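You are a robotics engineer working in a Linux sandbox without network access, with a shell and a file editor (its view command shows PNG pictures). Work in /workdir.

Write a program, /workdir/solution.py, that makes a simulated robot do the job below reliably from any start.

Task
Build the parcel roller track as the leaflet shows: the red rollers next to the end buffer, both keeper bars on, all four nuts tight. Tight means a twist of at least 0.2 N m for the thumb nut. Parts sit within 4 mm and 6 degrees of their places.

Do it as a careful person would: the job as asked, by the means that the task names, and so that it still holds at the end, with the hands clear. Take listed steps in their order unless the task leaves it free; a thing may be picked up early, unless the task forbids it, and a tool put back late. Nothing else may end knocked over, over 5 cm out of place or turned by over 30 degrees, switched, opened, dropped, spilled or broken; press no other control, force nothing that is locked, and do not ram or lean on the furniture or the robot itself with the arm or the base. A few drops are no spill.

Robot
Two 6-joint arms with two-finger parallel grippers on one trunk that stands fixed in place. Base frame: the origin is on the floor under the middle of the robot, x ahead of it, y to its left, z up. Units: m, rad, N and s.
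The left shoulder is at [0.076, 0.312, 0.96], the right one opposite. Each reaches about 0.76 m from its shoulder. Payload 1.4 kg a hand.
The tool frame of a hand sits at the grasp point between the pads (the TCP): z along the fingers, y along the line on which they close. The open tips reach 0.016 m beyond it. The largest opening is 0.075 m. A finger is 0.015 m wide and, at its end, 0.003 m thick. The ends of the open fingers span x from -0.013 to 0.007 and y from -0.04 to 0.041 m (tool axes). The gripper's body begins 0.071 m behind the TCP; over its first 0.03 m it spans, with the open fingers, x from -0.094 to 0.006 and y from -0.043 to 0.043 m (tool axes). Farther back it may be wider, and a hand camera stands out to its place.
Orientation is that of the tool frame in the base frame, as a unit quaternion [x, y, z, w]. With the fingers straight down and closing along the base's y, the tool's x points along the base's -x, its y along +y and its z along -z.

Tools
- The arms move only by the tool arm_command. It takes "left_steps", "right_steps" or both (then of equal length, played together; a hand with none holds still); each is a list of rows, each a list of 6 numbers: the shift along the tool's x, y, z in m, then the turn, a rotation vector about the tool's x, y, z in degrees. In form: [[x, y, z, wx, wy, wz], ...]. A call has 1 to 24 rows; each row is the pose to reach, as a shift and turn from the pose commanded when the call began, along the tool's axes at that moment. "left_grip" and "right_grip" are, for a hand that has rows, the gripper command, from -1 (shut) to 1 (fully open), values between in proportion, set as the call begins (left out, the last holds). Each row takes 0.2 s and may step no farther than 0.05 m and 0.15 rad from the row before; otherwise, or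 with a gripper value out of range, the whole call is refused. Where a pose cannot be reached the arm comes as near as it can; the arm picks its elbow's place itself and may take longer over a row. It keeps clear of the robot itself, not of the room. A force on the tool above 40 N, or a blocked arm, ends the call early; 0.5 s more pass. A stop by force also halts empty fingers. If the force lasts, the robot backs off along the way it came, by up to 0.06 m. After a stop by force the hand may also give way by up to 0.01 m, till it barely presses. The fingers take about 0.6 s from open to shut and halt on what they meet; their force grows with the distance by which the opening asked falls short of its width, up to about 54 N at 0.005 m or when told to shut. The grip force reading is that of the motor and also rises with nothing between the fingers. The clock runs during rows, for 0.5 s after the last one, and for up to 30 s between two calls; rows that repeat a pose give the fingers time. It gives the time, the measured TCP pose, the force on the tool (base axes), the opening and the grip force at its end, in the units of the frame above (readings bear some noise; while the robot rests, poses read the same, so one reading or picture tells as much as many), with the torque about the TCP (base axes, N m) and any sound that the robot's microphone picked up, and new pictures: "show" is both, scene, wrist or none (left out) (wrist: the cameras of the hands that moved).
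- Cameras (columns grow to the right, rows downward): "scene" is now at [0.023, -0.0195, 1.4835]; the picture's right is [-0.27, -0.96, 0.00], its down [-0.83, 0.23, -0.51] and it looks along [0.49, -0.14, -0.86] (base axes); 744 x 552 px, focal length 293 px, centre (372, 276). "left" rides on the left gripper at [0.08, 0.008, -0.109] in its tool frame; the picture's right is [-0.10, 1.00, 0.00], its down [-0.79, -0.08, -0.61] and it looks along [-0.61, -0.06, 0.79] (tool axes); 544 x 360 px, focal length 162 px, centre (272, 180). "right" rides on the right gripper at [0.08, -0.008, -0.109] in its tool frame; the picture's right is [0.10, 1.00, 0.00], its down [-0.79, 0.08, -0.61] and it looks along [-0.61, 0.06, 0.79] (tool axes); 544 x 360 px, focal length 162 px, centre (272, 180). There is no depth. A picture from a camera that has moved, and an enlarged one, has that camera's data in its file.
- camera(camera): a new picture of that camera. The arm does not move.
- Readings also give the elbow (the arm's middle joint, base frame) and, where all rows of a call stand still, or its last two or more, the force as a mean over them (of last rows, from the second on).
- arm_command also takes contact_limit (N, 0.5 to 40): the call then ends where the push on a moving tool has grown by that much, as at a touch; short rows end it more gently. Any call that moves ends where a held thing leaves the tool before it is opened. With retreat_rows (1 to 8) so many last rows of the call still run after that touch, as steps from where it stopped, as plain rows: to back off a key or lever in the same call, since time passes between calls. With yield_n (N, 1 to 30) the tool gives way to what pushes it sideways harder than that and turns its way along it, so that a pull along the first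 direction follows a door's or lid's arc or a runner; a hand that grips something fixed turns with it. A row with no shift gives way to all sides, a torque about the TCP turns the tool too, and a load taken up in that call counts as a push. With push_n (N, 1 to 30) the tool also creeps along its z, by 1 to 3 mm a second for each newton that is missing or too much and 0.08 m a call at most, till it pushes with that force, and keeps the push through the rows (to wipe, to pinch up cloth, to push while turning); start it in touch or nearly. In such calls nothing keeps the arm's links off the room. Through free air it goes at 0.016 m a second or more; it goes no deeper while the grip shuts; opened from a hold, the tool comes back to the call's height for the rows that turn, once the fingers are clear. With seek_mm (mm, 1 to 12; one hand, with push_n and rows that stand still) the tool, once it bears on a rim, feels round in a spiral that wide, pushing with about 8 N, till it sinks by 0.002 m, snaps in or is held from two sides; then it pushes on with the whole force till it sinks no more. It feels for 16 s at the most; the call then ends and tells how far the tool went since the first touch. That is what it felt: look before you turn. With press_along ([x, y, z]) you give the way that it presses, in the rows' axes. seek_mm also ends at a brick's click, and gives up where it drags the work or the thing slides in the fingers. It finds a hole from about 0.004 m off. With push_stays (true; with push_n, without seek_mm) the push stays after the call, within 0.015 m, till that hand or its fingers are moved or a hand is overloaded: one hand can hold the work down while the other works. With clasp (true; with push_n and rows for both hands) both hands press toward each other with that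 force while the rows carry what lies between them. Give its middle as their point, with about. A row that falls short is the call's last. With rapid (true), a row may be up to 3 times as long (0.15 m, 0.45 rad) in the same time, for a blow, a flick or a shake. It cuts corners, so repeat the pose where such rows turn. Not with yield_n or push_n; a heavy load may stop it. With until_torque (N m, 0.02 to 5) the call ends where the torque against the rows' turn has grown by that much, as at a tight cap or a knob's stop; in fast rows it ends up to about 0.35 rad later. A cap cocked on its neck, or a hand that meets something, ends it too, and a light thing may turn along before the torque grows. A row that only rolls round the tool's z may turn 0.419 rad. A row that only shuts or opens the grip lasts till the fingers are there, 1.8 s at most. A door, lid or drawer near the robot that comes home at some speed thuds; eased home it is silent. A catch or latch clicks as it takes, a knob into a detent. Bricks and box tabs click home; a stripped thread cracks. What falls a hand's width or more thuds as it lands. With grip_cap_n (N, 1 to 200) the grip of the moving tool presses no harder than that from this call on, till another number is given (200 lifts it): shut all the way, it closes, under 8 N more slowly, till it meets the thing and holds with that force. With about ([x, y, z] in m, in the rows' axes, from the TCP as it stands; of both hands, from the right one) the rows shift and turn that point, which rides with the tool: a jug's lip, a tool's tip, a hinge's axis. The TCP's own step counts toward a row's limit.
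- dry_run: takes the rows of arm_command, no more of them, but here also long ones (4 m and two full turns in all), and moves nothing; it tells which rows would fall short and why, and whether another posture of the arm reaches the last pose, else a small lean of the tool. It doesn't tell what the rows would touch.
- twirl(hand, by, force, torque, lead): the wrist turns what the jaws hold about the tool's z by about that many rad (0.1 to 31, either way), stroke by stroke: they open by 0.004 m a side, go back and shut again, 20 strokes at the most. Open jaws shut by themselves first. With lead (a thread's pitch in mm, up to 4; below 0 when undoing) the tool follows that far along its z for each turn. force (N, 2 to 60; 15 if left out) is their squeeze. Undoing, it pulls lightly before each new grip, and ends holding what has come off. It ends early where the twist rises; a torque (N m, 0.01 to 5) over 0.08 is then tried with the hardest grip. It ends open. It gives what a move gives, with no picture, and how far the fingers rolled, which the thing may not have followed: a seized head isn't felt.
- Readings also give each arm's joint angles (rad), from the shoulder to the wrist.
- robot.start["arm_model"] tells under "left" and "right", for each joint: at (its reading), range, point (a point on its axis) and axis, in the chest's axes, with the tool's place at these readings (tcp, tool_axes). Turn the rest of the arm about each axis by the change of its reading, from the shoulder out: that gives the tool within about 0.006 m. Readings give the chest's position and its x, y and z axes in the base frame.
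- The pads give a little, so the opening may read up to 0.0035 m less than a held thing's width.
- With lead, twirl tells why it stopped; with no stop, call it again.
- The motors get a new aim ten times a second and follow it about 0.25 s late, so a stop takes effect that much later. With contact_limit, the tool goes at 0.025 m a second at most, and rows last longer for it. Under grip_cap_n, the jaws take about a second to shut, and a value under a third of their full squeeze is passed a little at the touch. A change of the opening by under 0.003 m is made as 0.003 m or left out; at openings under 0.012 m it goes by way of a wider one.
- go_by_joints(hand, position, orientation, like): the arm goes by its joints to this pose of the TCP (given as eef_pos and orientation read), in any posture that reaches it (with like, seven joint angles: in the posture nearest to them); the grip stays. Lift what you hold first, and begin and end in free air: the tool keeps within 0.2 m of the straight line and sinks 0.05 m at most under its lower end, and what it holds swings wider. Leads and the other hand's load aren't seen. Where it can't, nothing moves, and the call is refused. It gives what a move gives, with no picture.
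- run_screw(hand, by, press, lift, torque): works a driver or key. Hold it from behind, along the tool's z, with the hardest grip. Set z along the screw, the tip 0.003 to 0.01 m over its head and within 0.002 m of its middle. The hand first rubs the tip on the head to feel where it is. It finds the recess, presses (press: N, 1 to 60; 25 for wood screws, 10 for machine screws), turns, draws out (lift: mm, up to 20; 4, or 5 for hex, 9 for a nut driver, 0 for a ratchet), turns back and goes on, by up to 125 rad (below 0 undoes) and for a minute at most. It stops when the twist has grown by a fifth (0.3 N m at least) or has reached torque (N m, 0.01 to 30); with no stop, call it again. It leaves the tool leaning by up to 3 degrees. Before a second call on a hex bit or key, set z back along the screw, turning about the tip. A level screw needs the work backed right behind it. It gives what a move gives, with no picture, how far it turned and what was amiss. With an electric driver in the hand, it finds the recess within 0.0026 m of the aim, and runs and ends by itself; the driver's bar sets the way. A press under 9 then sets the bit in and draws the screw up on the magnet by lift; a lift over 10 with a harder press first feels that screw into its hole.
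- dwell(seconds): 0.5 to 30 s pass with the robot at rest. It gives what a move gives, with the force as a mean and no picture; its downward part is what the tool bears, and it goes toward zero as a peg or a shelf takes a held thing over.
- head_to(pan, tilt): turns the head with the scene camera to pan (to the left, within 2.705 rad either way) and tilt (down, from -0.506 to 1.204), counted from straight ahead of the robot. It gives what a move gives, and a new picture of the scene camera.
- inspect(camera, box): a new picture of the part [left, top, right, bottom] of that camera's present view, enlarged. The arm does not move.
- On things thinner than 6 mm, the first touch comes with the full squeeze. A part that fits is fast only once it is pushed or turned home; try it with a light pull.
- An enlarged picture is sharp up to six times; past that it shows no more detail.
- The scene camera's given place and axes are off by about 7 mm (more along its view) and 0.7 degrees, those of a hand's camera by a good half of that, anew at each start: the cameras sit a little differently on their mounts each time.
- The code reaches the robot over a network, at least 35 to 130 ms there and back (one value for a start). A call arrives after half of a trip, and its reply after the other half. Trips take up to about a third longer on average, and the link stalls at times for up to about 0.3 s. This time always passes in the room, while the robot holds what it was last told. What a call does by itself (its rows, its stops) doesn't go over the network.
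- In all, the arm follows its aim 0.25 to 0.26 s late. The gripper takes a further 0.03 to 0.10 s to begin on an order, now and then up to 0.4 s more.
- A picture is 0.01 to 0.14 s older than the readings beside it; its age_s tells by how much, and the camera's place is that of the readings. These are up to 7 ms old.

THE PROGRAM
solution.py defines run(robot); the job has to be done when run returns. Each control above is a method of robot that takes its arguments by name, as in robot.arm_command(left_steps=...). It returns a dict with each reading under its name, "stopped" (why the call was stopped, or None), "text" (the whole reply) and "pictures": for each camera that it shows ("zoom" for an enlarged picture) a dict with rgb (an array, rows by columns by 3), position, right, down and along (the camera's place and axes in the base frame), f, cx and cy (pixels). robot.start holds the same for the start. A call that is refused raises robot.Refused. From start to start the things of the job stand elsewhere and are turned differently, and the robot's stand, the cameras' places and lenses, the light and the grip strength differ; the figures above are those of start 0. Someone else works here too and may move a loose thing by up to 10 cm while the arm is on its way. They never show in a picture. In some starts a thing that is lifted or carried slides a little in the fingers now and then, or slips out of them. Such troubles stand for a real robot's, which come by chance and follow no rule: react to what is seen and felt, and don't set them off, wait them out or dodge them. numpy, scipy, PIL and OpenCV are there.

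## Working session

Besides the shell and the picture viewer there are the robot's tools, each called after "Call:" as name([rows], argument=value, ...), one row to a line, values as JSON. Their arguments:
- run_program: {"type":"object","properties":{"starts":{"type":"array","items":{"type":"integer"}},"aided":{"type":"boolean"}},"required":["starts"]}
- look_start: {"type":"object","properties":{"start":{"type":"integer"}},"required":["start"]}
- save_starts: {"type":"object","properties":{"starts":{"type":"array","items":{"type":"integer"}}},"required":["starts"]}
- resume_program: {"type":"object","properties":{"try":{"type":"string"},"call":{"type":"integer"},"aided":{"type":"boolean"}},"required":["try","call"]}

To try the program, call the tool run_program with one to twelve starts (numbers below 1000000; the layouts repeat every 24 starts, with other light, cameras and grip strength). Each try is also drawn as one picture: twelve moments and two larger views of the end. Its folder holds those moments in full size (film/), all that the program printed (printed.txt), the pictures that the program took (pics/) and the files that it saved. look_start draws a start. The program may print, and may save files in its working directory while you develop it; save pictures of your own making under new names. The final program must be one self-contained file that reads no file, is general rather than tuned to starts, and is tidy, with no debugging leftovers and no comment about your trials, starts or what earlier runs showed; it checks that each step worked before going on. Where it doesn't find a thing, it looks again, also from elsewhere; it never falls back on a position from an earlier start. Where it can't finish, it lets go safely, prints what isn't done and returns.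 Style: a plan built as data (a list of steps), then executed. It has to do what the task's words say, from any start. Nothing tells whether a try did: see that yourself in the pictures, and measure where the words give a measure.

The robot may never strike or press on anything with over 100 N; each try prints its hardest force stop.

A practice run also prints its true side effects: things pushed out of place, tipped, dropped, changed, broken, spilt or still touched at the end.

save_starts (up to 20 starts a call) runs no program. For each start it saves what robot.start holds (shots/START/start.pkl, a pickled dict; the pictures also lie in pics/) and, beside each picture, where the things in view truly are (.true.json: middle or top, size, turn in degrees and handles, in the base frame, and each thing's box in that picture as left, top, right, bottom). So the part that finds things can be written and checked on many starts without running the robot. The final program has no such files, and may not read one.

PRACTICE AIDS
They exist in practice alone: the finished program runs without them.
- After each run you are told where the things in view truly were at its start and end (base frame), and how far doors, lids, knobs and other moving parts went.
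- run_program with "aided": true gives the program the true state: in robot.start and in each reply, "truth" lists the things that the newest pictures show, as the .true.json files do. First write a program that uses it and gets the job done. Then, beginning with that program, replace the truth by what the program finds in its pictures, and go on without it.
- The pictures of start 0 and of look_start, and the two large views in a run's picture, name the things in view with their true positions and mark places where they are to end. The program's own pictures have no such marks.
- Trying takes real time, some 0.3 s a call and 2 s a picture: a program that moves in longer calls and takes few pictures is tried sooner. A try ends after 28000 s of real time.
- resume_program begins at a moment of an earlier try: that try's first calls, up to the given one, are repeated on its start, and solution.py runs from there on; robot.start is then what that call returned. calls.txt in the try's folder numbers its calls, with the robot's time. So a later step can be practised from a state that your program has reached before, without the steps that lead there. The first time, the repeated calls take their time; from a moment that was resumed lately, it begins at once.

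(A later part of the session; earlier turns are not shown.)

```bash
cd /workdir/dev; cat p4_see.py
```

```text
# ---------------------------------------------------------------- pictures and the fit of shapes to them

FEW = 20        # edge points: fewer prove little


class Thing:
    """Something with a pose T, and mostly a shape. It moves with its parent: the table, a rack, the frame or a hand."""

    def __init__(self, kind, T, parent=None, shape=None):
        self.kind, self.shape = kind, shape or SHAPES.get(kind)
        self.parent, self.local = None, None
        self.grips, self.origin = {}, None      # while it is held: by which hands, and where it can be put back
        self.seat = None                        # the place on its parent that slots or pins keep it in
        self.fallen = False                     # it may lie any way up, and on other parts
        self.seen, self.sought, self.cov = 0, 0, None
        self.put(T, parent)

    def put(self, T, parent=None):
        self.parent = parent or self.parent
        self.local = inv(self.parent.T) @ T if self.parent else T

    @property
    def T(self):
        return self.parent.T @ self.local if self.parent else self.local

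    @property
    def p(self):
        return self.T[:3, 3]

    @property
    def line(self):
        """The thing itself and all that it rides on."""
        return [self] + (self.parent.line if self.parent else [])

    def hold(self, hands):
        """Notes the poses of the hands that grip it, in its own axes."""
        self.grips = {hand: inv(self.T) @ hand.T for hand in hands}

    def follow(self):
        """Takes the pose that agrees best with where the hands that grip it are now."""
        marks = 0.01 * np.vstack([np.eye(3), -np.eye(3)])
        own = np.vstack([apply(G, marks) for G in self.grips.values()])
        now = np.vstack([apply(hand.T, marks) for hand in self.grips])
        R = Rotation.align_vectors(now - now.mean(0), own - own.mean(0))[0].as_matrix()
        self.put(pose(now.mean(0) - R @ own.mean(0), R))

    @property
    def share(self):
        """The share of its visible edges that the last fit found where they should be."""
        return self.seen / max(self.sought, FEW)


def told_pose(shot):
    axes = np.array([shot["right"], shot["down"], shot["along"]], float).T
    return pose(shot["position"], Rotation.from_matrix(axes).as_matrix())


def table_colour(rgb):
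    """The colour of the table, told by its surplus of green, which is the same in warm and in cold light."""
    x = cv2.blur(rgb[..., :3], (3, 3))[::3, ::3].reshape(-1, 3).astype(float) + 1
    tint = np.log(x) @ [[-1, 1], [2, 0], [-1, -1]]
    green = np.all(np.abs(tint - (0.43, -0.1)) < (0.15, 0.45), 1) & (x[:, 1] > 35)
    if green.mean() < 0.01:
        return None
    return np.median(x[np.all(np.abs(tint - np.median(tint[green], 0)) < 0.12, 1) & (x[:, 1] > 35)], 0)


def likeness(rgb, green):
    """For each colour in the last axis: how much it looks like TABLE, BLUE, ... (0 to 1), judged against the table."""
    def over(x, edge, width):
        return np.clip((x - edge) / width + 0.5, 0, 1)

    log = np.log((rgb + 4) / (green + 4))
    a, b, light = log[..., 0] - log[..., 1], log[..., 2] - log[..., 1], log.mean(-1)
    blue = over(b - a, 0.3, 0.2)
    red = over(a, 0.72, 0.2)
    yellow = over(-b - a, 0.05, 0.2) * over(-b, 0.3, 0.15)
    wood = over(a - b, 0.3, 0.15) * over(a, 0.22, 0.1) * (1 - yellow) * (1 - red)
    greenish = over(-np.hypot(a, b), -0.15, 0.1)
    table = greenish * over(light, -1.1, 0.3)
    plain = (1 - blue) * (1 - red) * (1 - yellow)
    steel = plain * over(light, -0.8, 0.3) * (1 - 0.7 * table) * (1 - 0.7 * wood)
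    black = plain * over(-light, 0.38, 0.35) * (1 - 0.7 * table)
    return np.stack([(table + greenish) / 2, blue, yellow, wood, red, steel, black, over(-light, 0, 0.4),
                     plain * over(-light, 0.4, 0.3), 1 - plain * over(-light, 0.55, 0.3)], -1)


class Picture:
    def __init__(self, shot, camera, green):
        self.camera = camera
        self.rgb = shot["rgb"][..., :3].astype(np.float32)
        self.f, self.centre = shot["f"], np.array([shot["cx"], shot["cy"]], float)
        self.size = np.array(self.rgb.shape[1::-1])
        self.green = green
        self.blurred = {}

    def project(self, points):
        """Pixels of points that are given in the camera's axes."""
        return self.centre + self.f * points[..., :2] / np.maximum(points[..., 2:], 1e-3)

    def rays(self, pixels):
        pixels = np.asarray(pixels, float)
        return unit(np.concatenate([(pixels - self.centre) / self.f, np.ones_like(pixels[..., :1])], -1))

    def sample(self, pixels, scale):
        if scale not in self.blurred:
            self.blurred[scale] = cv2.GaussianBlur(self.rgb, (0, 0), 0.6 * scale)
        grid = (pixels - 0.5).astype(np.float32)
        return cv2.remap(self.blurred[scale], grid, None, cv2.INTER_LINEAR, borderMode=cv2.BORDER_REPLICATE)

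    def place(self, things):
        """The things' shapes with their poses in the camera's axes."""
        view = inv(self.camera.T)
        return [(thing.shape, view @ thing.T) for thing in things]


def cast(placed, rays):
    """First hits of the camera's rays on (shape, pose in the camera's axes) pairs: depth, colour, normal."""
    depth, colour, normal = np.full(len(rays), np.inf), np.full(len(rays), TABLE), np.zeros((len(rays), 3))
    for shape, T in placed:
        t, c, n = shape.cast(inv(T)[:3, 3], rays @ T[:3, :3])
        better = t < depth
        depth[better], colour[better], normal[better] = t[better], c[better], n[better] @ T[:3, :3].T
    return depth, colour, normal


def visible_edges(picture, placed, wanted, scale, most=400):
    """Edge points of placed[i], i in wanted, that the picture should show, with the colours on their two sides."""
    owner, local, seen_at, across = [], [], [], []
    for i in wanted:
        shape, T = placed[i]
        points, tangents = shape.edges(inv(T)[:3, 3])
        X = apply(T, points)
        pixels = picture.project(X)
        run = picture.project(X + MM * tangents @ T[:3, :3].T) - pixels
        speed = np.linalg.norm(run, axis=1)
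        ok = np.flatnonzero((X[:, 2] > 0.02) & (speed > 0.2 * picture.f * MM / np.maximum(X[:, 2], 0.02))
                            & np.all((pixels > 4 * scale) & (pixels < picture.size - 4 * scale), 1))
        steps = np.cumsum(np.minimum(speed[ok] * Shape.SPACING / MM, 3 * scale))
        if len(ok):
            ok = ok[np.unique((steps / max(3 * scale, steps[-1] / (3 * most))).astype(int), return_index=True)[1]]
        owner.append(np.full(len(ok), i))
        local.append(points[ok])
        seen_at.append(X[ok])
        across.append(unit(run[ok][:, ::-1] * [1, -1]))
    owner, local, X, across = (np.concatenate(v) for v in (owner, local, seen_at, across))
    ok = cast(placed, unit(X))[0] > np.linalg.norm(X, axis=1) - 0.4 * MM
    owner, local, X, across = owner[ok], local[ok], X[ok], across[ok]
    offsets = np.array([-2.2 * scale, -0.1, 0.1, 2.2 * scale])[:, None, None]
    depth, colour, normal = cast(placed, picture.rays(picture.project(X) + offsets * across).reshape(-1, 3))
    depth, colour, normal = depth.reshape(4, -1), colour.reshape(4, -1), normal.reshape(4, -1, 3)
    rise = (normal[3] - normal[0]) @ picture.camera.T[2, :3]
    finger = np.array([shape in FINGERS.values() for shape, _ in placed])[owner]
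    plain = (colour[0] == colour[1]) & (colour[2] == colour[3]) & (finger | np.all(colour != HAND, 0))
    crease = ((normal[1] * normal[2]).sum(1) < 0.9) & (np.abs(rise) > 0.5) & (colour[0] != STEEL) & ~finger
    ok = plain & ((colour[0] != colour[3]) | crease)
    colour[(colour != HAND) & finger] = NOT_HAND
    matt_crease = (colour[0] == colour[3]) & (colour[0] != YELLOW)
    sign = np.sign(rise) * matt_crease + (colour[0] == HOLE) - 1 * (colour[3] == HOLE)
    return owner[ok], local[ok], X[ok], across[ok], colour[0][ok], colour[3][ok], sign[ok]


def find_edges(picture, pixels, across, before, after, sign, scale, reach):
    """Searches across each expected edge for a step between its two colours. Gives pixels and which were found."""
    reach = np.broadcast_to(reach, len(pixels))[:, None]
    n = int(np.ceil(reach.max() / scale * 2))
    offsets = np.arange(-n - 6, n + 7) * scale / 2
    line = pixels[:, None] + offsets[:, None] * across[:, None]
    side = (across[:, ::-1] * [1, -1])[:, None] * scale
    profile = sum(picture.sample(line + k * side, scale) for k in (-1, 0, 1)) / 3
    like = likeness(profile, picture.green)
    root = np.sqrt(profile + 4)
    step = root[:, 7:-3] - root[:, 3:-7]
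    strength = np.where(sign[:, None] == 0, np.linalg.norm(step, axis=2), step.sum(2) * sign[:, None] / 1.73)
    rows = np.arange(len(pixels))
    other = like[rows, :, np.maximum(before, after)]
    like[..., TABLE] = np.maximum(like[..., TABLE], 0.5 - other)        # beyond the table, anything else may show
    like[..., YELLOW] = np.maximum(like[..., YELLOW], 0.6 * like[..., WOOD])        # brown where it mirrors the hand
    gate = like[rows, 1:-11, before] * like[rows, 11:-1, after]
    lower, middle, upper = strength[:, :-2], strength[:, 1:-1], strength[:, 2:]
    peak = (middle >= lower) & (middle > upper) & (middle > 0.3) & (gate > 0.2) & (np.abs(offsets[6:-6]) <= reach)
    score = peak * gate * middle / (middle + 1.5) * np.exp(-0.5 * (offsets[6:-6] / (0.7 * reach)) ** 2)
    best = score.argmax(1)
    lower, middle, upper = lower[rows, best], middle[rows, best], upper[rows, best]
    fine = np.clip((upper - lower) / np.maximum(2 * (2 * middle - lower - upper), 1e-6), -0.5, 0.5)
    return pixels + (offsets[6 + best] + fine * scale / 2)[:, None] * across, score[rows, best] > 0


def fit(pictures, things, doubts, slack, wanted=None):
    """Moves all that is in doubt (things, cameras, what carries them) until the things' edges match the pictures.

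    doubts tells how far each may be off, in shifts and turns along its own axes; slack, how far (rad) each round
    searches. Only the edges of the wanted things count (left out: all but the robot); the others just hide.
    """
    free = list(doubts)
    prior = [thing.local for thing in free]
    weight = 1 / np.square(np.concatenate([doubts[thing] for thing in free]))
    wanted = wanted or [thing for thing in things if thing.kind not in ("hand", "finger")]
    indices = [things.index(thing) for thing in wanted]

    def misses(picture, owner, local, found, across, moves):
        stack, camera = np.array([thing.T for thing in things])[owner], picture.camera.T
        points = np.einsum("nij,nj->ni", stack[:, :3, :3], local) + stack[:, :3, 3]
        X = apply(inv(camera), points)
        z = np.maximum(X[:, 2], 1e-3)
        pull = np.c_[across, -(across * X[:, :2]).sum(1) / z] * (picture.f / z)[:, None] @ camera[:3, :3].T
        J = np.zeros((len(X), len(weight)))
        for k, thing in enumerate(free):
            rows, T = np.flatnonzero(moves[owner, k]), thing.T
            own = pull[rows] @ T[:3, :3] * moves[owner[rows], k, None]
            J[rows, 6 * k:6 * k + 6] = np.c_[own, np.cross(apply(inv(T), points[rows]), own)]
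        return ((found - picture.project(X)) * across).sum(1), J

    for angle in slack:
        matches, sought = [], np.zeros(len(things), int)
        for picture in pictures:
            scale = int(np.clip(angle * picture.f / 12, 1, 3))
            owner, local, X, across, *looks = visible_edges(picture, picture.place(things), indices, scale)
            if len(owner):
                reach = np.maximum(3, angle * picture.f * np.clip(0.18 / X[:, 2], 1, 3))
                found, ok = find_edges(picture, picture.project(X), across, *looks, scale, reach)
                moves = np.array([[(f in thing.line) - (f in picture.camera.line) for f in free] for thing in things])
                matches.append((picture, reach[ok], owner[ok], local[ok], found[ok], across[ok], moves))
                sought += np.bincount(owner, minlength=len(things))
        for narrowing in (0.6, 0.4, 0.25, 0.15, 0.1):
            offs = [inv(thing.local) @ P for thing, P in zip(free, prior)]
            pull = weight * np.concatenate([np.r_[off[:3, 3], turn_of(off)] for off in offs])
            normal, seen = np.diag(weight), np.zeros(len(things), int)
            for picture, reach, *match in matches:
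                miss, J = misses(picture, *match)
                width = np.maximum(0.6, narrowing * reach)
                w = 0.1 / width ** 2 / (1 + (miss / width) ** 2) ** 2
                normal += J.T @ (J * w[:, None])
                pull += J.T @ (w * miss)
                seen += np.bincount(match[0][np.abs(miss) < np.maximum(1.5, 0.3 * reach)], minlength=len(things))
            for thing, step in zip(free, np.linalg.solve(normal, pull).reshape(-1, 6)):
                thing.local = thing.local @ pose(step[:3], turn(step[3:]))
    for i in indices:
        things[i].seen, things[i].sought = seen[i], sought[i]
    cov = np.linalg.inv(normal)
    for k, thing in enumerate(free):
        thing.cov = cov[6 * k:6 * k + 6, 6 * k:6 * k + 6]
    return seen.sum() / max(sought.sum(), FEW)


def doubt(shift, angle):
    """Doubt along and about a thing's x, y and z, given in mm and degrees."""
    return np.maximum(np.r_[np.broadcast_to(shift, 3) * MM, np.broadcast_to(angle, 3) * DEG], 1e-6)


def flat_doubt(shift, angle):
    return doubt((shift, shift, 0), (0, 0, angle))
```

```bash
cd /workdir/dev; cat p5_arm.py p6_robot.py
```

```text
# ---------------------------------------------------------------- an arm's kinematics

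def skew(v):
    return np.array([[0, -v[2], v[1]], [v[2], 0, -v[0]], [-v[1], v[0], 0]])


class Chain:
    """Forward and inverse kinematics from the arm model that the robot gives at the start."""

    STRAIGHT = np.array([0, 1, 0, 0, 1, 0]) * np.pi / 2     # the arm points ahead, level

    def __init__(self, start, side):
        model = start["arm_model"][side]
        chest = pose(start["chest position"], np.array(start["chest axes"]).T)
        self.joints = [i for i, (low, high) in enumerate(model["range"]) if high > low]
        self.rest = np.array(model["at"])[self.joints]
        self.low, self.high = np.array(model["range"])[self.joints].T
        self.points = apply(chest, model["point"])[self.joints]
        self.axes = unit(np.array(model["axis"])[self.joints] @ chest[:3, :3].T)
        self.tool = chest @ pose(model["tcp"], Rotation.from_matrix(np.array(model["tool_axes"]).T).as_matrix())
        self.tool, self.points, self.axes = self.posture(self.STRAIGHT)
        self.rest = self.STRAIGHT
        self.base, self.shoulder, elbow, self.wrist, yaw_point, roll_point = self.points
        self.crossing = np.array([yaw_point[0], self.base[1], roll_point[2]])
        self.sense = np.round((self.axes * [EZ, EY, EY, EY, EZ, EX]).sum(1))
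        self.upper, self.lower = (complex(*v[::2]) for v in (elbow - self.shoulder, self.wrist - elbow))

    def posture(self, q):
        """The tool's pose, and each joint's point and axis."""
        R, t, points, axes = np.eye(3), np.zeros(3), [], []
        for point, axis, spin in zip(self.points, self.axes, turn(self.axes * (q - self.rest)[:, None])):
            points.append(R @ point + t)
            axes.append(R @ axis)
            R = R @ spin
            t = points[-1] - R @ point
        return pose(t, R) @ self.tool, np.array(points), np.array(axes)

    def jacobian(self, q):
        T, points, axes = self.posture(q)
        return np.vstack([np.cross(axes, T[:3, 3] - points).T, axes.T])

    def solve(self, T):
        """The joint angles for a tool pose, and the room left (m of reach; 10 degrees of a joint count as 0.03)."""
        moved = T @ inv(self.tool)
        crossing = apply(moved, self.crossing)
        swing = np.arctan2(*(crossing - self.base)[1::-1])
        R = turn(-EZ * swing) @ moved[:3, :3]
        pitch, roll = np.arctan2(-R[2, 0], R[0, 0]), np.arctan2(-R[1, 2], R[1, 1])
        side = np.arcsin(np.clip(R[1, 0], -1, 1))
        out = length((crossing - self.base)[:2]) - (self.shoulder - self.base)[0]
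        span = complex(out, crossing[2] - self.shoulder[2])
        span -= complex(*(self.crossing - self.wrist)[::2]) * np.exp(-1j * pitch)
        a, b = abs(self.upper), abs(self.lower)
        bend = np.arccos(np.clip((abs(span) ** 2 - a * a - b * b) / (2 * a * b), -1, 1))
        lift = np.angle(span / (a + b * np.exp(-1j * bend)))
        shoulder, elbow = np.angle(self.upper) - lift, bend + np.angle(self.lower / self.upper)
        q = self.STRAIGHT + self.sense * [swing, shoulder, elbow, pitch - shoulder - elbow, side, roll]
        return q, min(a + b - abs(span), 0.17 * np.minimum(q - self.low, self.high - q).min())


# ---------------------------------------------------------------- the robot

DOWN = np.diag([-1.0, 1.0, -1.0])


def tool_turn(yaw=0.0, lean=0.0, tip=0.0):
    """Fingers down, leaning away from the camera's side by lean, then tipped sideways about the yawed x."""
    return turn(EZ * yaw) @ turn(EX * tip) @ turn(-EY * lean) @ DOWN


def between(A, B, share):
    """A pose on the way from A to B, whose yaw never passes behind the arm."""
    a, b = (Rotation.from_matrix(T[:3, :3] @ DOWN).as_euler("ZXY") for T in (A, B))
    R = Rotation.from_euler("ZXY", a + share * (b - a)).as_matrix() @ DOWN
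    return pose(A[:3, 3] + share * (B[:3, 3] - A[:3, 3]), R)


class Hand(Thing):
    """An arm's hand: where it is told to be (aim), where it reads (read) and where it truly is (T).

    The error of the reading is learnt from the hand's pictures, by a Kalman filter over the offsets of the six joints,
    the offset of the arm's foot, and a local rest that fades as the hand moves on.
    """

    SPREAD = np.r_[doubt(0, 2)[3:], doubt(0, 2)[3:], doubt(12, 0.8), doubt(1.5, 0.4)]
    WIDEST = 0.075

    def __init__(self, start, side):
        super().__init__("hand", np.eye(4))
        self.side, self.outward = side, 1 if side == "left" else -1
        self.chain = Chain(start, side)
        self.fingers = [Thing("finger", np.eye(4), self, FINGERS[s]) for s in FINGERS]
        self.error, self.error_cov = np.zeros(18), np.diag(self.SPREAD ** 2)
        self.note(start)
        self.aim, self.last_look, self.aim_known, self.calibrated = self.read, self.read, True, False
        self.last_open = self.WIDEST
        self.camera = Thing("camera", told_pose(start["pictures"][side]), self)

    def note(self, reply):
        side = self.side
        self.read = pose(reply[side + "_eef_pos"], Rotation.from_quat(reply[side + "_orientation"]).as_matrix())
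        self.opening = reply[side + "_opening"]
        self.force, self.torque = np.array(reply[side + "_force"]), np.array(reply[side + "_torque"])
        self.local = self.truly(self.read)
        for s, finger in zip(FINGERS, self.fingers):
            finger.local = pose(EY * s * self.opening / 2)

    def effect(self, read):
        """How the error's 18 numbers move the tool at this reading."""
        foot = np.eye(6)
        foot[:3, 3:] = -skew(read[:3, 3] - self.chain.base)
        return np.c_[self.chain.jacobian(self.chain.solve(read)[0]), foot, np.eye(6)]

    def truly(self, read):
        return nudged(read, self.effect(read) @ self.error)

    def reading_for(self, T, rounds=3):
        read = T
        for _ in range(rounds):
            read = nudged(T, -self.effect(read) @ self.error)
        return read

    def room(self, T):
        return self.chain.solve(self.reading_for(T, 1))[1]

    def path(self, A, B):
        """The way between two readings, as a function of its share: straight, or else by the joints and no lower."""
        (qa, room_a), (qb, room_b) = self.chain.solve(A), self.chain.solve(B)

        def straight(share):
            return between(A, B, share)

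        def by_joints(share):
            T = self.chain.posture(qa + share * (qb - qa))[0]
            return shifted(T, EZ * max(0.0, (straight(share) - T)[2, 3]))

        least = min(self.chain.solve(straight(k / 8))[1] for k in range(1, 8))
        return by_joints if least < min(0.008, room_a, room_b) - 0.001 and min(room_a, room_b) > 0 else straight

    def learn(self):
        """Takes the pose that a fit has just given the hand into the filter."""
        way = gap(self.last_look, self.read)
        keep = np.r_[np.ones(12), np.full(6, np.exp(-0.15 - length(way[:3]) / 0.1 - length(way[3:]) / 0.5))]
        error = keep * self.error
        cov = self.error_cov * np.outer(keep, keep) + np.diag((1 - keep ** 2) * self.SPREAD ** 2)
        H, axes = self.effect(self.read), np.kron(np.eye(2), self.T[:3, :3])
        found = gap(self.read, self.T)
        gain = cov @ H.T @ np.linalg.inv(H @ cov @ H.T + axes @ self.cov @ axes.T)
        self.error, self.error_cov = error + gain @ (found - H @ error), cov - gain @ H @ cov
        self.error[12:] += found - H @ self.error
        self.last_look = self.read

    def unsure(self):
        """The doubt about the hand's pose, along its own axes."""
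        H = np.kron(np.eye(2), self.T[:3, :3].T) @ self.effect(self.read)
        return np.hypot(np.sqrt(np.diag(H @ self.error_cov @ H.T)), doubt(2.5, 0.7))


class Body:
    """The robot's calls, with moves given as lists of poses."""

    def __init__(self, robot):
        self.robot, self.reply = robot, robot.start
        self.hands = [Hand(robot.start, side) for side in HANDS]
        self.greens = {}

    def call(self, name, **arguments):
        self.reply = getattr(self.robot, name)(**arguments)
        if "left_eef_pos" in self.reply:
            for hand in self.hands:
                hand.note(self.reply)
        return self.reply

    def picture(self, name, camera, box=None):
        """A new picture of a camera, or of a box in its view."""
        if box is None:
            shot = self.call("camera", camera=name)["pictures"][name]
        else:
            shot = self.call("inspect", camera=name, box=[int(edge) for edge in box])["pictures"]["zoom"]
        return self.developed(name, shot, camera, box is None or name not in HANDS)

    def developed(self, name, shot, camera, shows_table=True):
        green = table_colour(shot["rgb"]) if shows_table else None
        if green is not None:
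            self.greens[name] = green
        return Picture(shot, camera, self.greens.get(name, np.array([100.0, 130.0, 110.0])))

    def play(self, rows, opening=None, **options):
        """Sends each hand its list of aims, one a row. Tells why the arms stopped early, if they did."""
        count = len(next(iter(rows.values())))
        for first in range(0, count, 24):
            arguments = dict(options)
            for hand, aims in rows.items():
                steps = [inv(hand.aim) @ aim for aim in aims[first:first + 24]]
                arguments[hand.side + "_steps"] = [np.r_[D[:3, 3], turn_of(D) / DEG].tolist() for D in steps]
                if opening is not None:
                    arguments[hand.side + "_grip"] = 2 * opening / Hand.WIDEST - 1
                    hand.last_open = opening or hand.last_open
            reply = self.call("arm_command", **arguments)
            stopped = reply["stopped"] or "out of reach" in reply["text"] and "cut short at the end of the arm's reach"
            for hand, aims in rows.items():
                hand.aim = hand.read if stopped else aims[first:first + 24][-1]
                hand.aim_known &= not stopped
            if stopped:
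                return stopped
        return None

    def move(self, ways, speed=0.15, **options):
        """Takes each hand's aim through its list of poses, in step with the other hand's."""
        rows = {hand: [] for hand in ways}
        ends = [{hand: hand.aim for hand in ways}] + [dict(zip(ways, poses)) for poses in zip(*ways.values())]
        for begin, end in zip(ends, ends[1:]):
            paths = {hand: hand.path(begin[hand], end[hand]) for hand in ways}
            gaps = [gap(path(k / 8), path((k + 1) / 8)) for path in paths.values() for k in range(8)]
            count = int(8 * max(max(length(g[:3]) / (0.2 * speed), length(g[3:]) / 0.14) for g in gaps)) + 1
            for hand, path in paths.items():
                rows[hand] += [path((k + 1) / count) for k in range(count)]
        return self.play(rows, **options)
```

```bash
cd /workdir/dev; cat p7_scene.py
```

```text
# ---------------------------------------------------------------- what lies where

def on_frame(x, y, z):
    return pose(np.array([x, y, z]) * MM)


ROLLER_SEATS = [on_frame(x, 0, AXLE_Z) for x in SLOTS]
BAR_SEATS = [on_frame(np.mean(STUDS), y, RAIL_TOP + 8) for y in (-RAIL_Y, RAIL_Y)]
NUT_SEATS = [on_frame(x, y, RAIL_TOP + 16 + 9) for y in (-RAIL_Y, RAIL_Y) for x in STUDS]
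BUFFER_SEAT = on_frame(PIN_X, 0, TIE_TOP + 25)
RACK_SEATS = [on_frame(x, 0, RACK_AXLE_Z) for x in RACK_SLOTS]
ROLLERS = ("steel", "red")
KIT = {"frame": 1, "rack": 2, "steel": 6, "red": 2, "bar": 2, "nut": 4, "buffer": 1}
PLAY = {"bar": doubt((0.3, 0.3, 0.1), 0.03), "nut": doubt((0.3, 0.3, 3), (1, 1, 0)), "buffer": doubt((0.5, 0.5, 2), 1),
        **dict.fromkeys(ROLLERS, doubt((0.3, 1.5, 0.2), (0.1, 0, 0.2)))}
ASIDE = [np.r_[side * 0.012 * axis, 0, 0, 0] for axis in (EX, EZ, EY) for side in (1, -1)]      # further guesses
SLIDES = [np.array([x * MM, 0, z * MM, 0, angle * DEG, 0])                                      # between the pads
          for angle in (0, 8, -8) for x, z in ((0, 0), (0, -5), (0, 5), (5, 0), (-5, 0))][1:]
SIDES = [turn(EZ * yaw * DEG) @ turn(EY * tilt * DEG)                                           # of a fallen nut
         for tilt, step in ((0, 360), (180, 360), (90, 45), (45, 90), (135, 90)) for yaw in range(0, 360, step)]
CELL = 0.0025
CELLS = CELL * np.mgrid[80:320, -280:280, :1].transpose(1, 2, 3, 0)[:, :, 0]                    # on the table
SPOTS = CELLS[::4, ::4]
COLOURS = {"frame": BLUE, "rack": WOOD, "bar": YELLOW, "buffer": BLACK, "nut": BLACK, "red": RED, "steel": STEEL}
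# The parts that may fall, as rows of balls: the place along the part and the radius of each, in mm.
BALLS = {"bar": [(x, 8) for x in range(-190, 191, 5)], "nut": [(0, 9)],
         **dict.fromkeys(ROLLERS, [(x, 14.1) for x in range(-52, 53, 13)] + [(x, 3.8) for x in (-78, -71, 71, 78)])}


def first_of(option):
    return option[0]


def cells_of(points, step=CELL):
    """The indices of the points in the table's grid of that step."""
    cells = np.round((np.clip(points, CELLS[0, 0], SPOTS[-1, -1]) - CELLS[0, 0]) / step).astype(int)
    return cells[..., 0], cells[..., 1]


def ball_floor(relief, radius):
    """How high the middle of a ball rests over each cell of a relief."""
    n = int(radius / CELL)
    rise = radius ** 2 - np.square(CELL * np.mgrid[-n:n + 1, -n:n + 1]).sum(0)
    return grey_dilation(relief, footprint=rise > 0, structure=np.sqrt(np.abs(rise)))


def lies_flat(part, shift=MM, tilt=DEG):
    return abs(part.local[2, 3] + part.shape.low[2]) < shift and part.local[2, 2] > np.cos(tilt)


def colour_match(picture, things, thing):
    """How well the picture's colours agree with the thing's, where it should be in sight (0 to 1)."""
    (shape, T), = picture.place([thing])
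    outline = np.clip(picture.project(apply(T, shape.points)), 0, picture.size - 1)
    grid = np.stack(np.meshgrid(*np.linspace(outline.min(0), outline.max(0), 45).T), -1).reshape(-1, 2)
    rays = picture.rays(grid)
    depth, colour, _ = cast([(shape, T)], rays)
    hit = np.flatnonzero(np.isfinite(depth))
    hit = hit[depth[hit] < cast(picture.place([t for t in things if t is not thing]), rays[hit])[0]]
    if len(hit) < 10:
        return 0.0
    return likeness(picture.sample(grid[None, hit], 1)[0], picture.green)[np.arange(len(hit)), colour[hit]].mean()


def overlap(a, b):
    inner = apply(inv(b.T) @ a.T, 0.5 * a.shape.points)
    return np.all((inner > b.shape.low) & (inner < b.shape.high), 1).any()


class Scene:
    """The parts on the table, found in the scene camera's picture and followed up in the hands' pictures."""

    USUAL_HEIGHT = 0.74     # of a workbench: the first guess, which the fit corrects

    def __init__(self, body):
        self.body, self.parts = body, []
        self.table = Thing("table", pose(EZ * self.USUAL_HEIGHT))
        self.eye, self.box, self.space, self.levelled = None, None, None, False

    @property
    def things(self):
        return self.parts + [t for hand in self.body.hands for t in [hand] + hand.fingers]

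    @property
    def frame(self):
        return next(iter(self.all("frame")), None)

    def all(self, *kinds):
        return [part for part in self.parts if part.kind in kinds]

    def add(self, parent, kind, local, seat=None):
        self.parts.append(Thing(kind, parent.T @ local, parent))
        self.parts[-1].seat = seat
        return self.parts[-1]

    def remove(self, part):
        self.parts = [other for other in self.parts if part not in other.line]

    def at(self, holder, seat):
        """The part that sits in a seat of the frame or a rack."""
        return next((part for part in self.parts
                     if part.parent is holder and length((part.local[:3, 3] - seat[:3, 3])[:2]) < 6 * MM), None)

    def on_studs(self, bar):
        return any(bar is self.at(self.frame, seat) for seat in BAR_SEATS)

    def on_level(self, picture, pixels, height):
        """Where the pixels' rays meet the level at that height over the table (x, y)."""
        T = picture.camera.T
        rays = picture.rays(pixels) @ T[:3, :3].T
        return T[:2, 3] + rays[:, :2] * ((self.table.p[2] + height - T[2, 3]) / np.minimum(rays[:, 2], -0.05))[:, None]

    @staticmethod
    def colours_of(picture):
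        """Each pixel's likeness to the colours, and whether it lies within the table's outline."""
        like = likeness(cv2.GaussianBlur(picture.rgb, (0, 0), 0.8), picture.green)
        lit = (like[..., TABLE] > 0.6) & (picture.rgb[..., 1] > 0.6 * picture.green[1])
        lit = cv2.morphologyEx(lit.astype(np.uint8), cv2.MORPH_OPEN, np.ones((5, 5), np.uint8))
        outlines = cv2.findContours(lit, cv2.RETR_EXTERNAL, cv2.CHAIN_APPROX_SIMPLE)[0]
        inside = np.zeros(lit.shape, np.uint8)
        if outlines:
            largest = max(map(cv2.contourArea, outlines))
            hull = cv2.convexHull(np.vstack([o for o in outlines if cv2.contourArea(o) > 0.05 * largest]))
            cv2.fillConvexPoly(inside, hull, 1)
        return like, inside > 0

    def within_reach(self, points):
        return np.min([np.linalg.norm(points[..., :2] - hand.chain.base[:2], axis=-1) for hand in self.body.hands], 0) < 0.73

    def unexplained(self, picture, mask, colours):
        """The mask without the pixels that should show a known thing in one of the colours."""
        known = np.isin(cast(picture.place(self.things), picture.rays(np.c_[columns, rows] + 0.5))[1], colours)
        mask = mask.astype(np.uint8)
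        mask[rows[known], columns[known]] = 0
        return cv2.morphologyEx(mask, cv2.MORPH_OPEN, np.ones((3, 3), np.uint8))

    def patches(self, picture, mask, height, join):
        """The patches of a mask that no known thing covers, as rectangles on a level: middle, size and yaw."""
        mask = self.unexplained(picture, mask, range(BLUE, NOT_HAND))
        width = 2 * int(join * picture.f / 2) + 1
        count, labels = cv2.connectedComponents(cv2.dilate(mask, np.ones((width, width), np.uint8)))
        points, labels = self.on_level(picture, np.c_[columns, rows] + 0.5, height), labels[rows, columns]
        for label in np.argsort(-np.bincount(labels, minlength=count)):
            if (labels == label).sum() > (0.012 * picture.f) ** 2:
                middle, (a, b), angle = cv2.minAreaRect(points[labels == label].astype(np.float32))
                yield np.array(middle), np.array([max(a, b), min(a, b)]), (angle + 90 * (a < b)) * DEG

    def flat_guesses(self, picture, kind, mask):
        """Groups of poses flat on the table that the unexplained patches of the kind's colour suggest."""
        shape = SHAPES[kind]
        size = shape.high - shape.low
        rest = 0 if kind == "frame" else -shape.low[2]
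        own, join = np.sort(size[:2])[::-1], {"frame": 0.03, "rack": 0.035}.get(kind, 0.002)
        turns = {"frame": (0, np.pi), "rack": (0, np.pi / 2)}.get(kind, (np.pi / 2 * (size[1] > size[0]),))
        for middle, seen, yaw in self.patches(picture, mask, rest + (shape.high + shape.low)[2] / 2, join):
            if self.within_reach(middle) and 0.55 * own[0] < seen[0] < 1.3 * own[0] + size[2]:
                spare = seen - own - np.clip(seen - own, 0, size[2])
                options = [(0, -s / 2, s / 2) if abs(s) > 0.015 else (0,) for s in spare]
                yield [flat_pose([*middle, rest], yaw) @ flat_pose([x, y, 0], extra)
                       for x in options[0] for y in options[1] for extra in turns]

    def relief(self):
        """How high the known parts stand over each cell of the table."""
        eye = CELLS.mean((0, 1)) + 50 * EZ
        rays = unit(CELLS - eye).reshape(-1, 3)
        depth = cast([(part.shape, inv(self.table.T @ pose(eye)) @ part.T) for part in self.parts], rays)[0]
        return np.maximum(eye[2] + depth * rays[:, 2], 0).reshape(CELLS.shape[:2])

    def fallen_guesses(self, picture, kind, mask):
        """Groups of poses in which a part would rest on the table or on others, and cover unexplained pixels of the mask."""
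        along, radii = np.array(BALLS[kind]).T * MM
        girth, half, relief = radii.max(), along.max() + radii.max(), self.relief()
        floors = {radius: ball_floor(relief, radius) for radius in set(radii)}
        signs = self.unexplained(picture, mask, (COLOURS[kind], HOLE, HAND)) - 1.0 * ~mask
        signs, view = cv2.GaussianBlur(signs, (0, 0), 0.004 * picture.f), inv(picture.camera.T) @ self.table.T

        def sign_at(points):
            pixels = np.clip(picture.project(apply(view, points)), 0, picture.size - 1).astype(int)
            return signs[pixels[..., 1], pixels[..., 0]]

        rests = (CELLS + floors[girth][..., None] * EZ)[::2, ::2]
        likely = np.max([sign_at(rests + rise * EZ) for rise in (0, 0.015, 0.03)], 0) > 0.2
        spots, found = CELLS[::2, ::2][likely & self.within_reach(rests)], []
        slopes = np.array(sorted(range(-20, 21), key=abs)) * 0.0025 / half
        for yaw in np.arange(0, np.pi, 0.008 / half):
            way, side, _ = turn(EZ * yaw).T
            heights = np.array([floors[radius][cells_of(spots + x * way)] for x, radius in zip(along, radii)])
            levels = np.array([(heights - slope * along[:, None]).max(0) for slope in slopes])
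            middles, axes = spots + levels.min(0)[:, None] * EZ, way + slopes[levels.argmin(0), None] * EZ
            spine = middles + along[radii == girth, None, None] * axes
            around = np.concatenate([[*spine + end * (girth + 0.009) * side, middles + end * (half + 0.009) * axes]
                                     for end in (-1, 1)])
            scores = sign_at(spine).mean(0) - np.maximum(sign_at(around), 0).mean(0)
            found += [(scores[i], pose(middles[i], turn(EZ * yaw) @ turn(-EY * np.arctan(axes[i, 2]))))
                      for i in np.argsort(-scores)[:60] if scores[i] > 0.15]
        while found:
            T = max(found, key=first_of)[1]
            found = [other for other in found if length((other[1] - T)[:3, 3]) > 0.012]
            if kind == "nut":
                yield [pose(T[:3, 3] + 0.004 * EZ * (1 - abs(R[2, 2])), R) for R in SIDES[:10]]
            else:
                yield [T @ flat_pose((0, 0, 0), np.pi / 2 * (kind in ROLLERS))]

    def fill(self, picture, holder, seats, kinds, rises=(0,)):
        """Adds the missing parts that the picture shows in a holder's empty seats, or that much above them."""
        for seat in seats:
            options = [Thing(kind, holder.T @ shifted(seat, EZ * rise), holder)
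                       for kind, rise in product(kinds, rises) if kind in self.missing() and not self.at(holder, seat)]
            matches = [colour_match(picture, self.things, option) for option in options]
            if max(matches, default=0) > 0.55:
                best = options[np.argmax(matches)]
                self.add(holder, best.kind, best.local, None if best.kind == "bar" else seat)

    def fill_seats(self, picture, holder):
        if holder.kind == "rack":
            self.fill(picture, holder, RACK_SEATS, ROLLERS)
        elif holder.kind == "frame":
            self.fill(picture, holder, BAR_SEATS, ("bar",))
            self.fill(picture, holder, ROLLER_SEATS, ROLLERS)
            if all(self.at(holder, seat) for seat in BAR_SEATS):
                self.fill(picture, holder, NUT_SEATS, ("nut",), (0, 0.006))
                self.fill(picture, holder, [BUFFER_SEAT], ("buffer",))

    def tried(self, picture, kind, local, load):
        """Fits a part from a guess of its pose and its load. Gives its score, and the part with what it truly holds."""
        part = self.add(self.table, kind, local)
        part.fallen = kind in BALLS and not lies_flat(part)
        load = [self.add(part, *item) for item in load]
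        doubts = {part: self.doubt_about(part) if part.fallen else flat_doubt(10, 0 if kind == "nut" else 8)}
        if kind == "frame" and not self.levelled:
            doubts[picture.camera] = doubt((0, 0, 15), 0)
        level = picture.camera.local
        fit([picture], self.things, doubts, (0.025, 0.014, 0.008), [part] + load)
        self.parts = [other for other in self.parts if other not in load or colour_match(picture, self.things, other) > 0.5]
        self.fill_seats(picture, part)
        group = [other for other in self.parts if part in other.line]
        score = fit([picture], self.things, doubts, (0.006, 0.004), group) * colour_match(picture, self.things, part)
        self.remove(part)
        level, picture.camera.local = picture.camera.local, level
        return score, [other for other in group if other in [part] + load or other.share > 0.45], level

    def good_trials(self, picture, kind, guesses, least, load=()):
        """The best trial of each group of guesses, where it scores at least that much."""
        trials = [max((self.tried(picture, kind, T, load) for T in group), key=first_of) for group in guesses]
        return sorted((trial for trial in trials if trial[0] > least), key=first_of, reverse=True)

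    def find_flat(self, picture, kind, mask, earlier):
        """Adds the missing parts of a kind that lie flat. What can fall is, after the first time, sought only where it was."""
        load = [(part.kind, part.local, part.seat) for part in earlier if part.parent.kind == kind == "frame"]
        count = None
        while kind in self.missing() and count != len(self.parts):
            count = len(self.parts)
            guesses = [[part.local] for part in earlier if part.kind == kind and part.parent is self.table]
            if not (earlier and kind in BALLS):
                guesses += islice(self.flat_guesses(picture, kind, mask), 8)
            for _, group, level in self.good_trials(picture, kind, guesses, 0.6 if kind in BALLS else 0.4, load):
                if kind in self.missing() and not any(overlap(group[0], other) for other in self.all(kind)):
                    self.parts += group
                    picture.camera.local = level

    def find_fallen(self, picture, kind, mask):
        """Adds the missing parts of a kind wherever they lie. Of rival poses, the one that explains the most wins."""
        while kind in self.missing():
            guesses = [*islice(self.flat_guesses(picture, kind, mask), 6), *islice(self.fallen_guesses(picture, kind, mask), 6)]
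            found = [(score * np.sqrt(part.sought), part) for score, (part,), _ in self.good_trials(picture, kind, guesses, 0.35)
                     if not any(overlap(part, other) for other in self.all(kind))]
            if not found:
                return
            self.parts.append(max(found, key=first_of)[1])

    def find_missing(self, picture, earlier):
        """Adds the missing parts that the picture shows. What the earlier frame held is checked and kept."""
        like, inside = self.colours_of(picture)
        masks = {kind: (like[..., colour] > 0.5) & inside for kind, colour in COLOURS.items()}
        for kind in COLOURS:
            self.find_flat(picture, kind, masks[kind], earlier)
        if self.frame:
            for kind in BALLS:
                self.find_fallen(picture, kind, masks[kind])
            for holder in self.all("frame", "rack"):
                self.fill_seats(picture, holder)

    def aim_head(self, pan):
        """Turns the head to the table, and picks the part of its view round the blue frame."""
        shot = self.body.call("head_to", pan=pan, tilt=0.98)["pictures"]["scene"]
        self.eye, self.levelled = Thing("camera", told_pose(shot)), False
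        picture = self.body.developed("scene", shot, self.eye)
        like, inside = self.colours_of(picture)
        self.parts, self.box = [], None
        for middle, size, _ in self.patches(picture, (like[..., BLUE] > 0.5) & inside, 0.03, 0.03):
            if size[0] > 0.3:
                corners = [[*middle + (x, y), self.table.p[2]] for x in (-0.26, 0.3) for y in (-0.56, 0.56)]
                pixels = picture.project(apply(inv(self.eye.T), corners))
                half = picture.size / 2 * min(1, (np.ptp(pixels, axis=0) / picture.size).max())
                centre = np.clip((pixels.min(0) + pixels.max(0)) / 2, half, picture.size - half)
                self.box = np.r_[centre - half, centre + half]
                return

    def survey(self):
        """Finds all parts anew with the scene camera, whose head turns this way and that until it has the frame."""
        earlier = self.parts
        for pan in (None, 0.0, 0.35, -0.35)[self.eye is None:]:
            if pan is not None:
                self.aim_head(pan)
            picture, self.parts = self.body.picture("scene", self.eye, self.box), []
            self.find_missing(picture, earlier)
            if self.frame:
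                break
        else:
            self.parts = earlier
            raise Trouble("the frame is not in sight")
        doubts = {part: flat_doubt(3, 0 if part.kind == "nut" else 2) for part in self.parts if part.parent is self.table}
        if not self.levelled:
            doubts.update({self.table: doubt((0, 0, 3), 0), picture.camera: doubt(7, 0.5)})
            self.levelled = True
        fit([picture], self.things, doubts, (0.008, 0.005, 0.004))
        self.map_table(picture)

    def map_table(self, picture):
        """Notes for each spot how far the table round it is free of all but the known parts."""
        like, inside = self.colours_of(picture)
        points = apply(inv(self.eye.T) @ self.table.T, SPOTS)
        grid = picture.project(points).astype(np.float32)
        inside, green = (cv2.remap(mask.astype(np.uint8), grid, None, cv2.INTER_NEAREST)
                         for mask in (inside, like[..., TABLE] > 0.4))
        known = np.isfinite(cast(picture.place(self.parts), unit(points).reshape(-1, 3))[0]).reshape(inside.shape)
        bare = inside & (green | cv2.dilate(known.astype(np.uint8), np.ones((3, 3), np.uint8)))
        self.space = 0.01 * cv2.distanceTransform(np.pad(bare, 1), cv2.DIST_L2, 5)[1:-1, 1:-1] - 0.005

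    def room_at(self, points):
        """How far the table is free round each of the points."""
        room = self.space[cells_of(points, 0.01)]
        for part in self.parts:
            if part.parent is self.table:
                own = apply(inv(part.T), points * (1, 1, 0) + EZ * (self.table.p[2] + 0.01))
                room = np.minimum(room, np.maximum(part.shape.low - own, own - part.shape.high).max(1))
        return room

    def missing(self):
        return [kind for kind in KIT if len(self.all(kind)) < KIT[kind]]

    def close_up(self, hand, picture, point):
        """An enlarged picture of a hand's camera, round a point."""
        centre, half = picture.project(apply(inv(hand.camera.T), point)), picture.size / 9
        centre = np.clip(centre, half, picture.size - half)
        return self.body.picture(hand.side, hand.camera, np.r_[centre - half, centre + half])

    def calibrate(self, hand, picture):
        """Finds where the camera truly sits on the hand, from the outlines of the fingers."""
        things, before = [hand] + hand.fingers, hand.camera.local
        fit([picture], things, {hand.camera: doubt((3, 3, 6), 0)}, (0.1, 0.07, 0.04, 0.02), hand.fingers)
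        pictures = [picture, self.close_up(hand, picture, hand.p)]
        share = fit(pictures, things, {hand.camera: doubt((3, 3, 6), 0.1)}, (0.02, 0.012, 0.006), hand.fingers)
        hand.calibrated = share > 0.6
        if not hand.calibrated:
            hand.camera.local = before

    def search(self, pictures, doubts, wanted, movers, slack, steps, wide=False):
        """Fits from where things should be; if that does not convince, more widely and with the movers nudged."""
        before, best = {thing: thing.local for thing in doubts}, None
        for attempt, step in enumerate([np.zeros(6), np.zeros(6), *steps][wide:], wide):
            for thing in doubts:
                thing.local = nudged(before[thing], step * (thing in movers))
            share = fit(pictures, self.things, doubts, slack if attempt else slack[2:], wanted)
            agreed = best and all(length((thing.local - best[1][thing])[:3, 3]) < 2 * MM for thing in movers)
            if not best or share > best[0]:
                best = share, {thing: thing.local for thing in doubts}
            if share > (0.5 if agreed else 0.72):
                break
        for thing, local in best[1].items():
            thing.local = local

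    def doubt_about(self, part):
        """How far a part may be from where it is thought to be, on what carries it."""
        spin = part.kind != "nut"
        turns = np.array([1, part.kind not in ROLLERS, spin])
        if part.fallen:
            return doubt(6, (5 if spin else 15) * turns)
        if part.parent is self.table:
            return flat_doubt(2, spin)
        if part.grips:
            across = np.square(next(iter(part.grips.values()))[:3, 1])
            return doubt(4 - 2 * across, (3 + 2 * across) * turns)
        return doubt((4, 2, 2), (1, 0.5, 0.5)) if part.seat is None else PLAY[part.kind]

    def locate(self, pictures, part):
        """Fits a fallen part from several guesses: a nut from all sides, a long part from poses nearby."""
        middle, trials = part.local[:3, 3], []
        nearby = [part.local] + [nudged(part.local, step) for step in ASIDE]
        for part.local in [pose(middle, R) for R in SIDES] if part.kind == "nut" else nearby:
            share = fit(pictures, self.things, {part: self.doubt_about(part)}, (0.09, 0.05, 0.025, 0.012, 0.006), [part])
            trials.append((share * colour_match(pictures[-1], self.things, part), part.local))
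        part.local = max(trials, key=first_of)[1]

    def look(self, hands, zoom_on=None, sought=()):
        """Fits the hands, what they hold and the parts near them to new pictures of the hands' cameras.

        Of the fallen parts, only the sought ones are fitted. Gives the pictures.
        """
        pictures = [self.body.picture(hand.side, hand.camera) for hand in hands]
        for hand, picture in zip(hands, pictures):
            if not hand.calibrated and hand.opening > 0.02 and not any(hand in part.grips for part in self.parts):
                self.calibrate(hand, picture)
        held = [part for part in self.parts if part.grips]
        for part in held:
            part.follow()
        for part in self.parts:
            if part.seat is not None:
                part.local = nudged(part.seat, gap(part.seat, part.local) * (PLAY[part.kind] * (1, 1, 1, 0, 0, 0) > MM))
        near = [part for part in self.parts if (part in sought or not part.fallen)
                and any(part.shape.distance(apply(inv(part.T), [hand.p]))[0] < 0.22 for hand in hands)]
        firm = [part for part in near if not part.grips and not part.fallen]
        doubts = {hand: hand.unsure() for hand in hands} | {part: self.doubt_about(part) for part in near}
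        self.search(pictures, {thing: doubts[thing] for thing in hands + firm}, firm, hands,
                    (0.14, 0.09, 0.05, 0.025, 0.012), ASIDE, any(doubts[hand][3:].max() > 1.5 * DEG for hand in hands))
        if zoom_on is not None:
            pictures += [self.close_up(hand, picture, hand.p if hands[1:] else zoom_on.p)
                         for hand, picture in zip(hands, pictures)]
        for part in held:
            part.follow()
            self.search(pictures, {part: doubts[part]}, [part], [part], (0.07, 0.04, 0.025, 0.012),
                        SLIDES[:4] if part.kind == "bar" else SLIDES)
        for part in near:
            if part.fallen:
                self.locate(pictures, part)
        fit(pictures, self.things, doubts, (0.012,) if zoom_on is None else (0.02, 0.012, 0.006), near)
        for hand in hands:
            hand.learn()
        for part in held:
            part.hold(part.grips)
        return pictures
```

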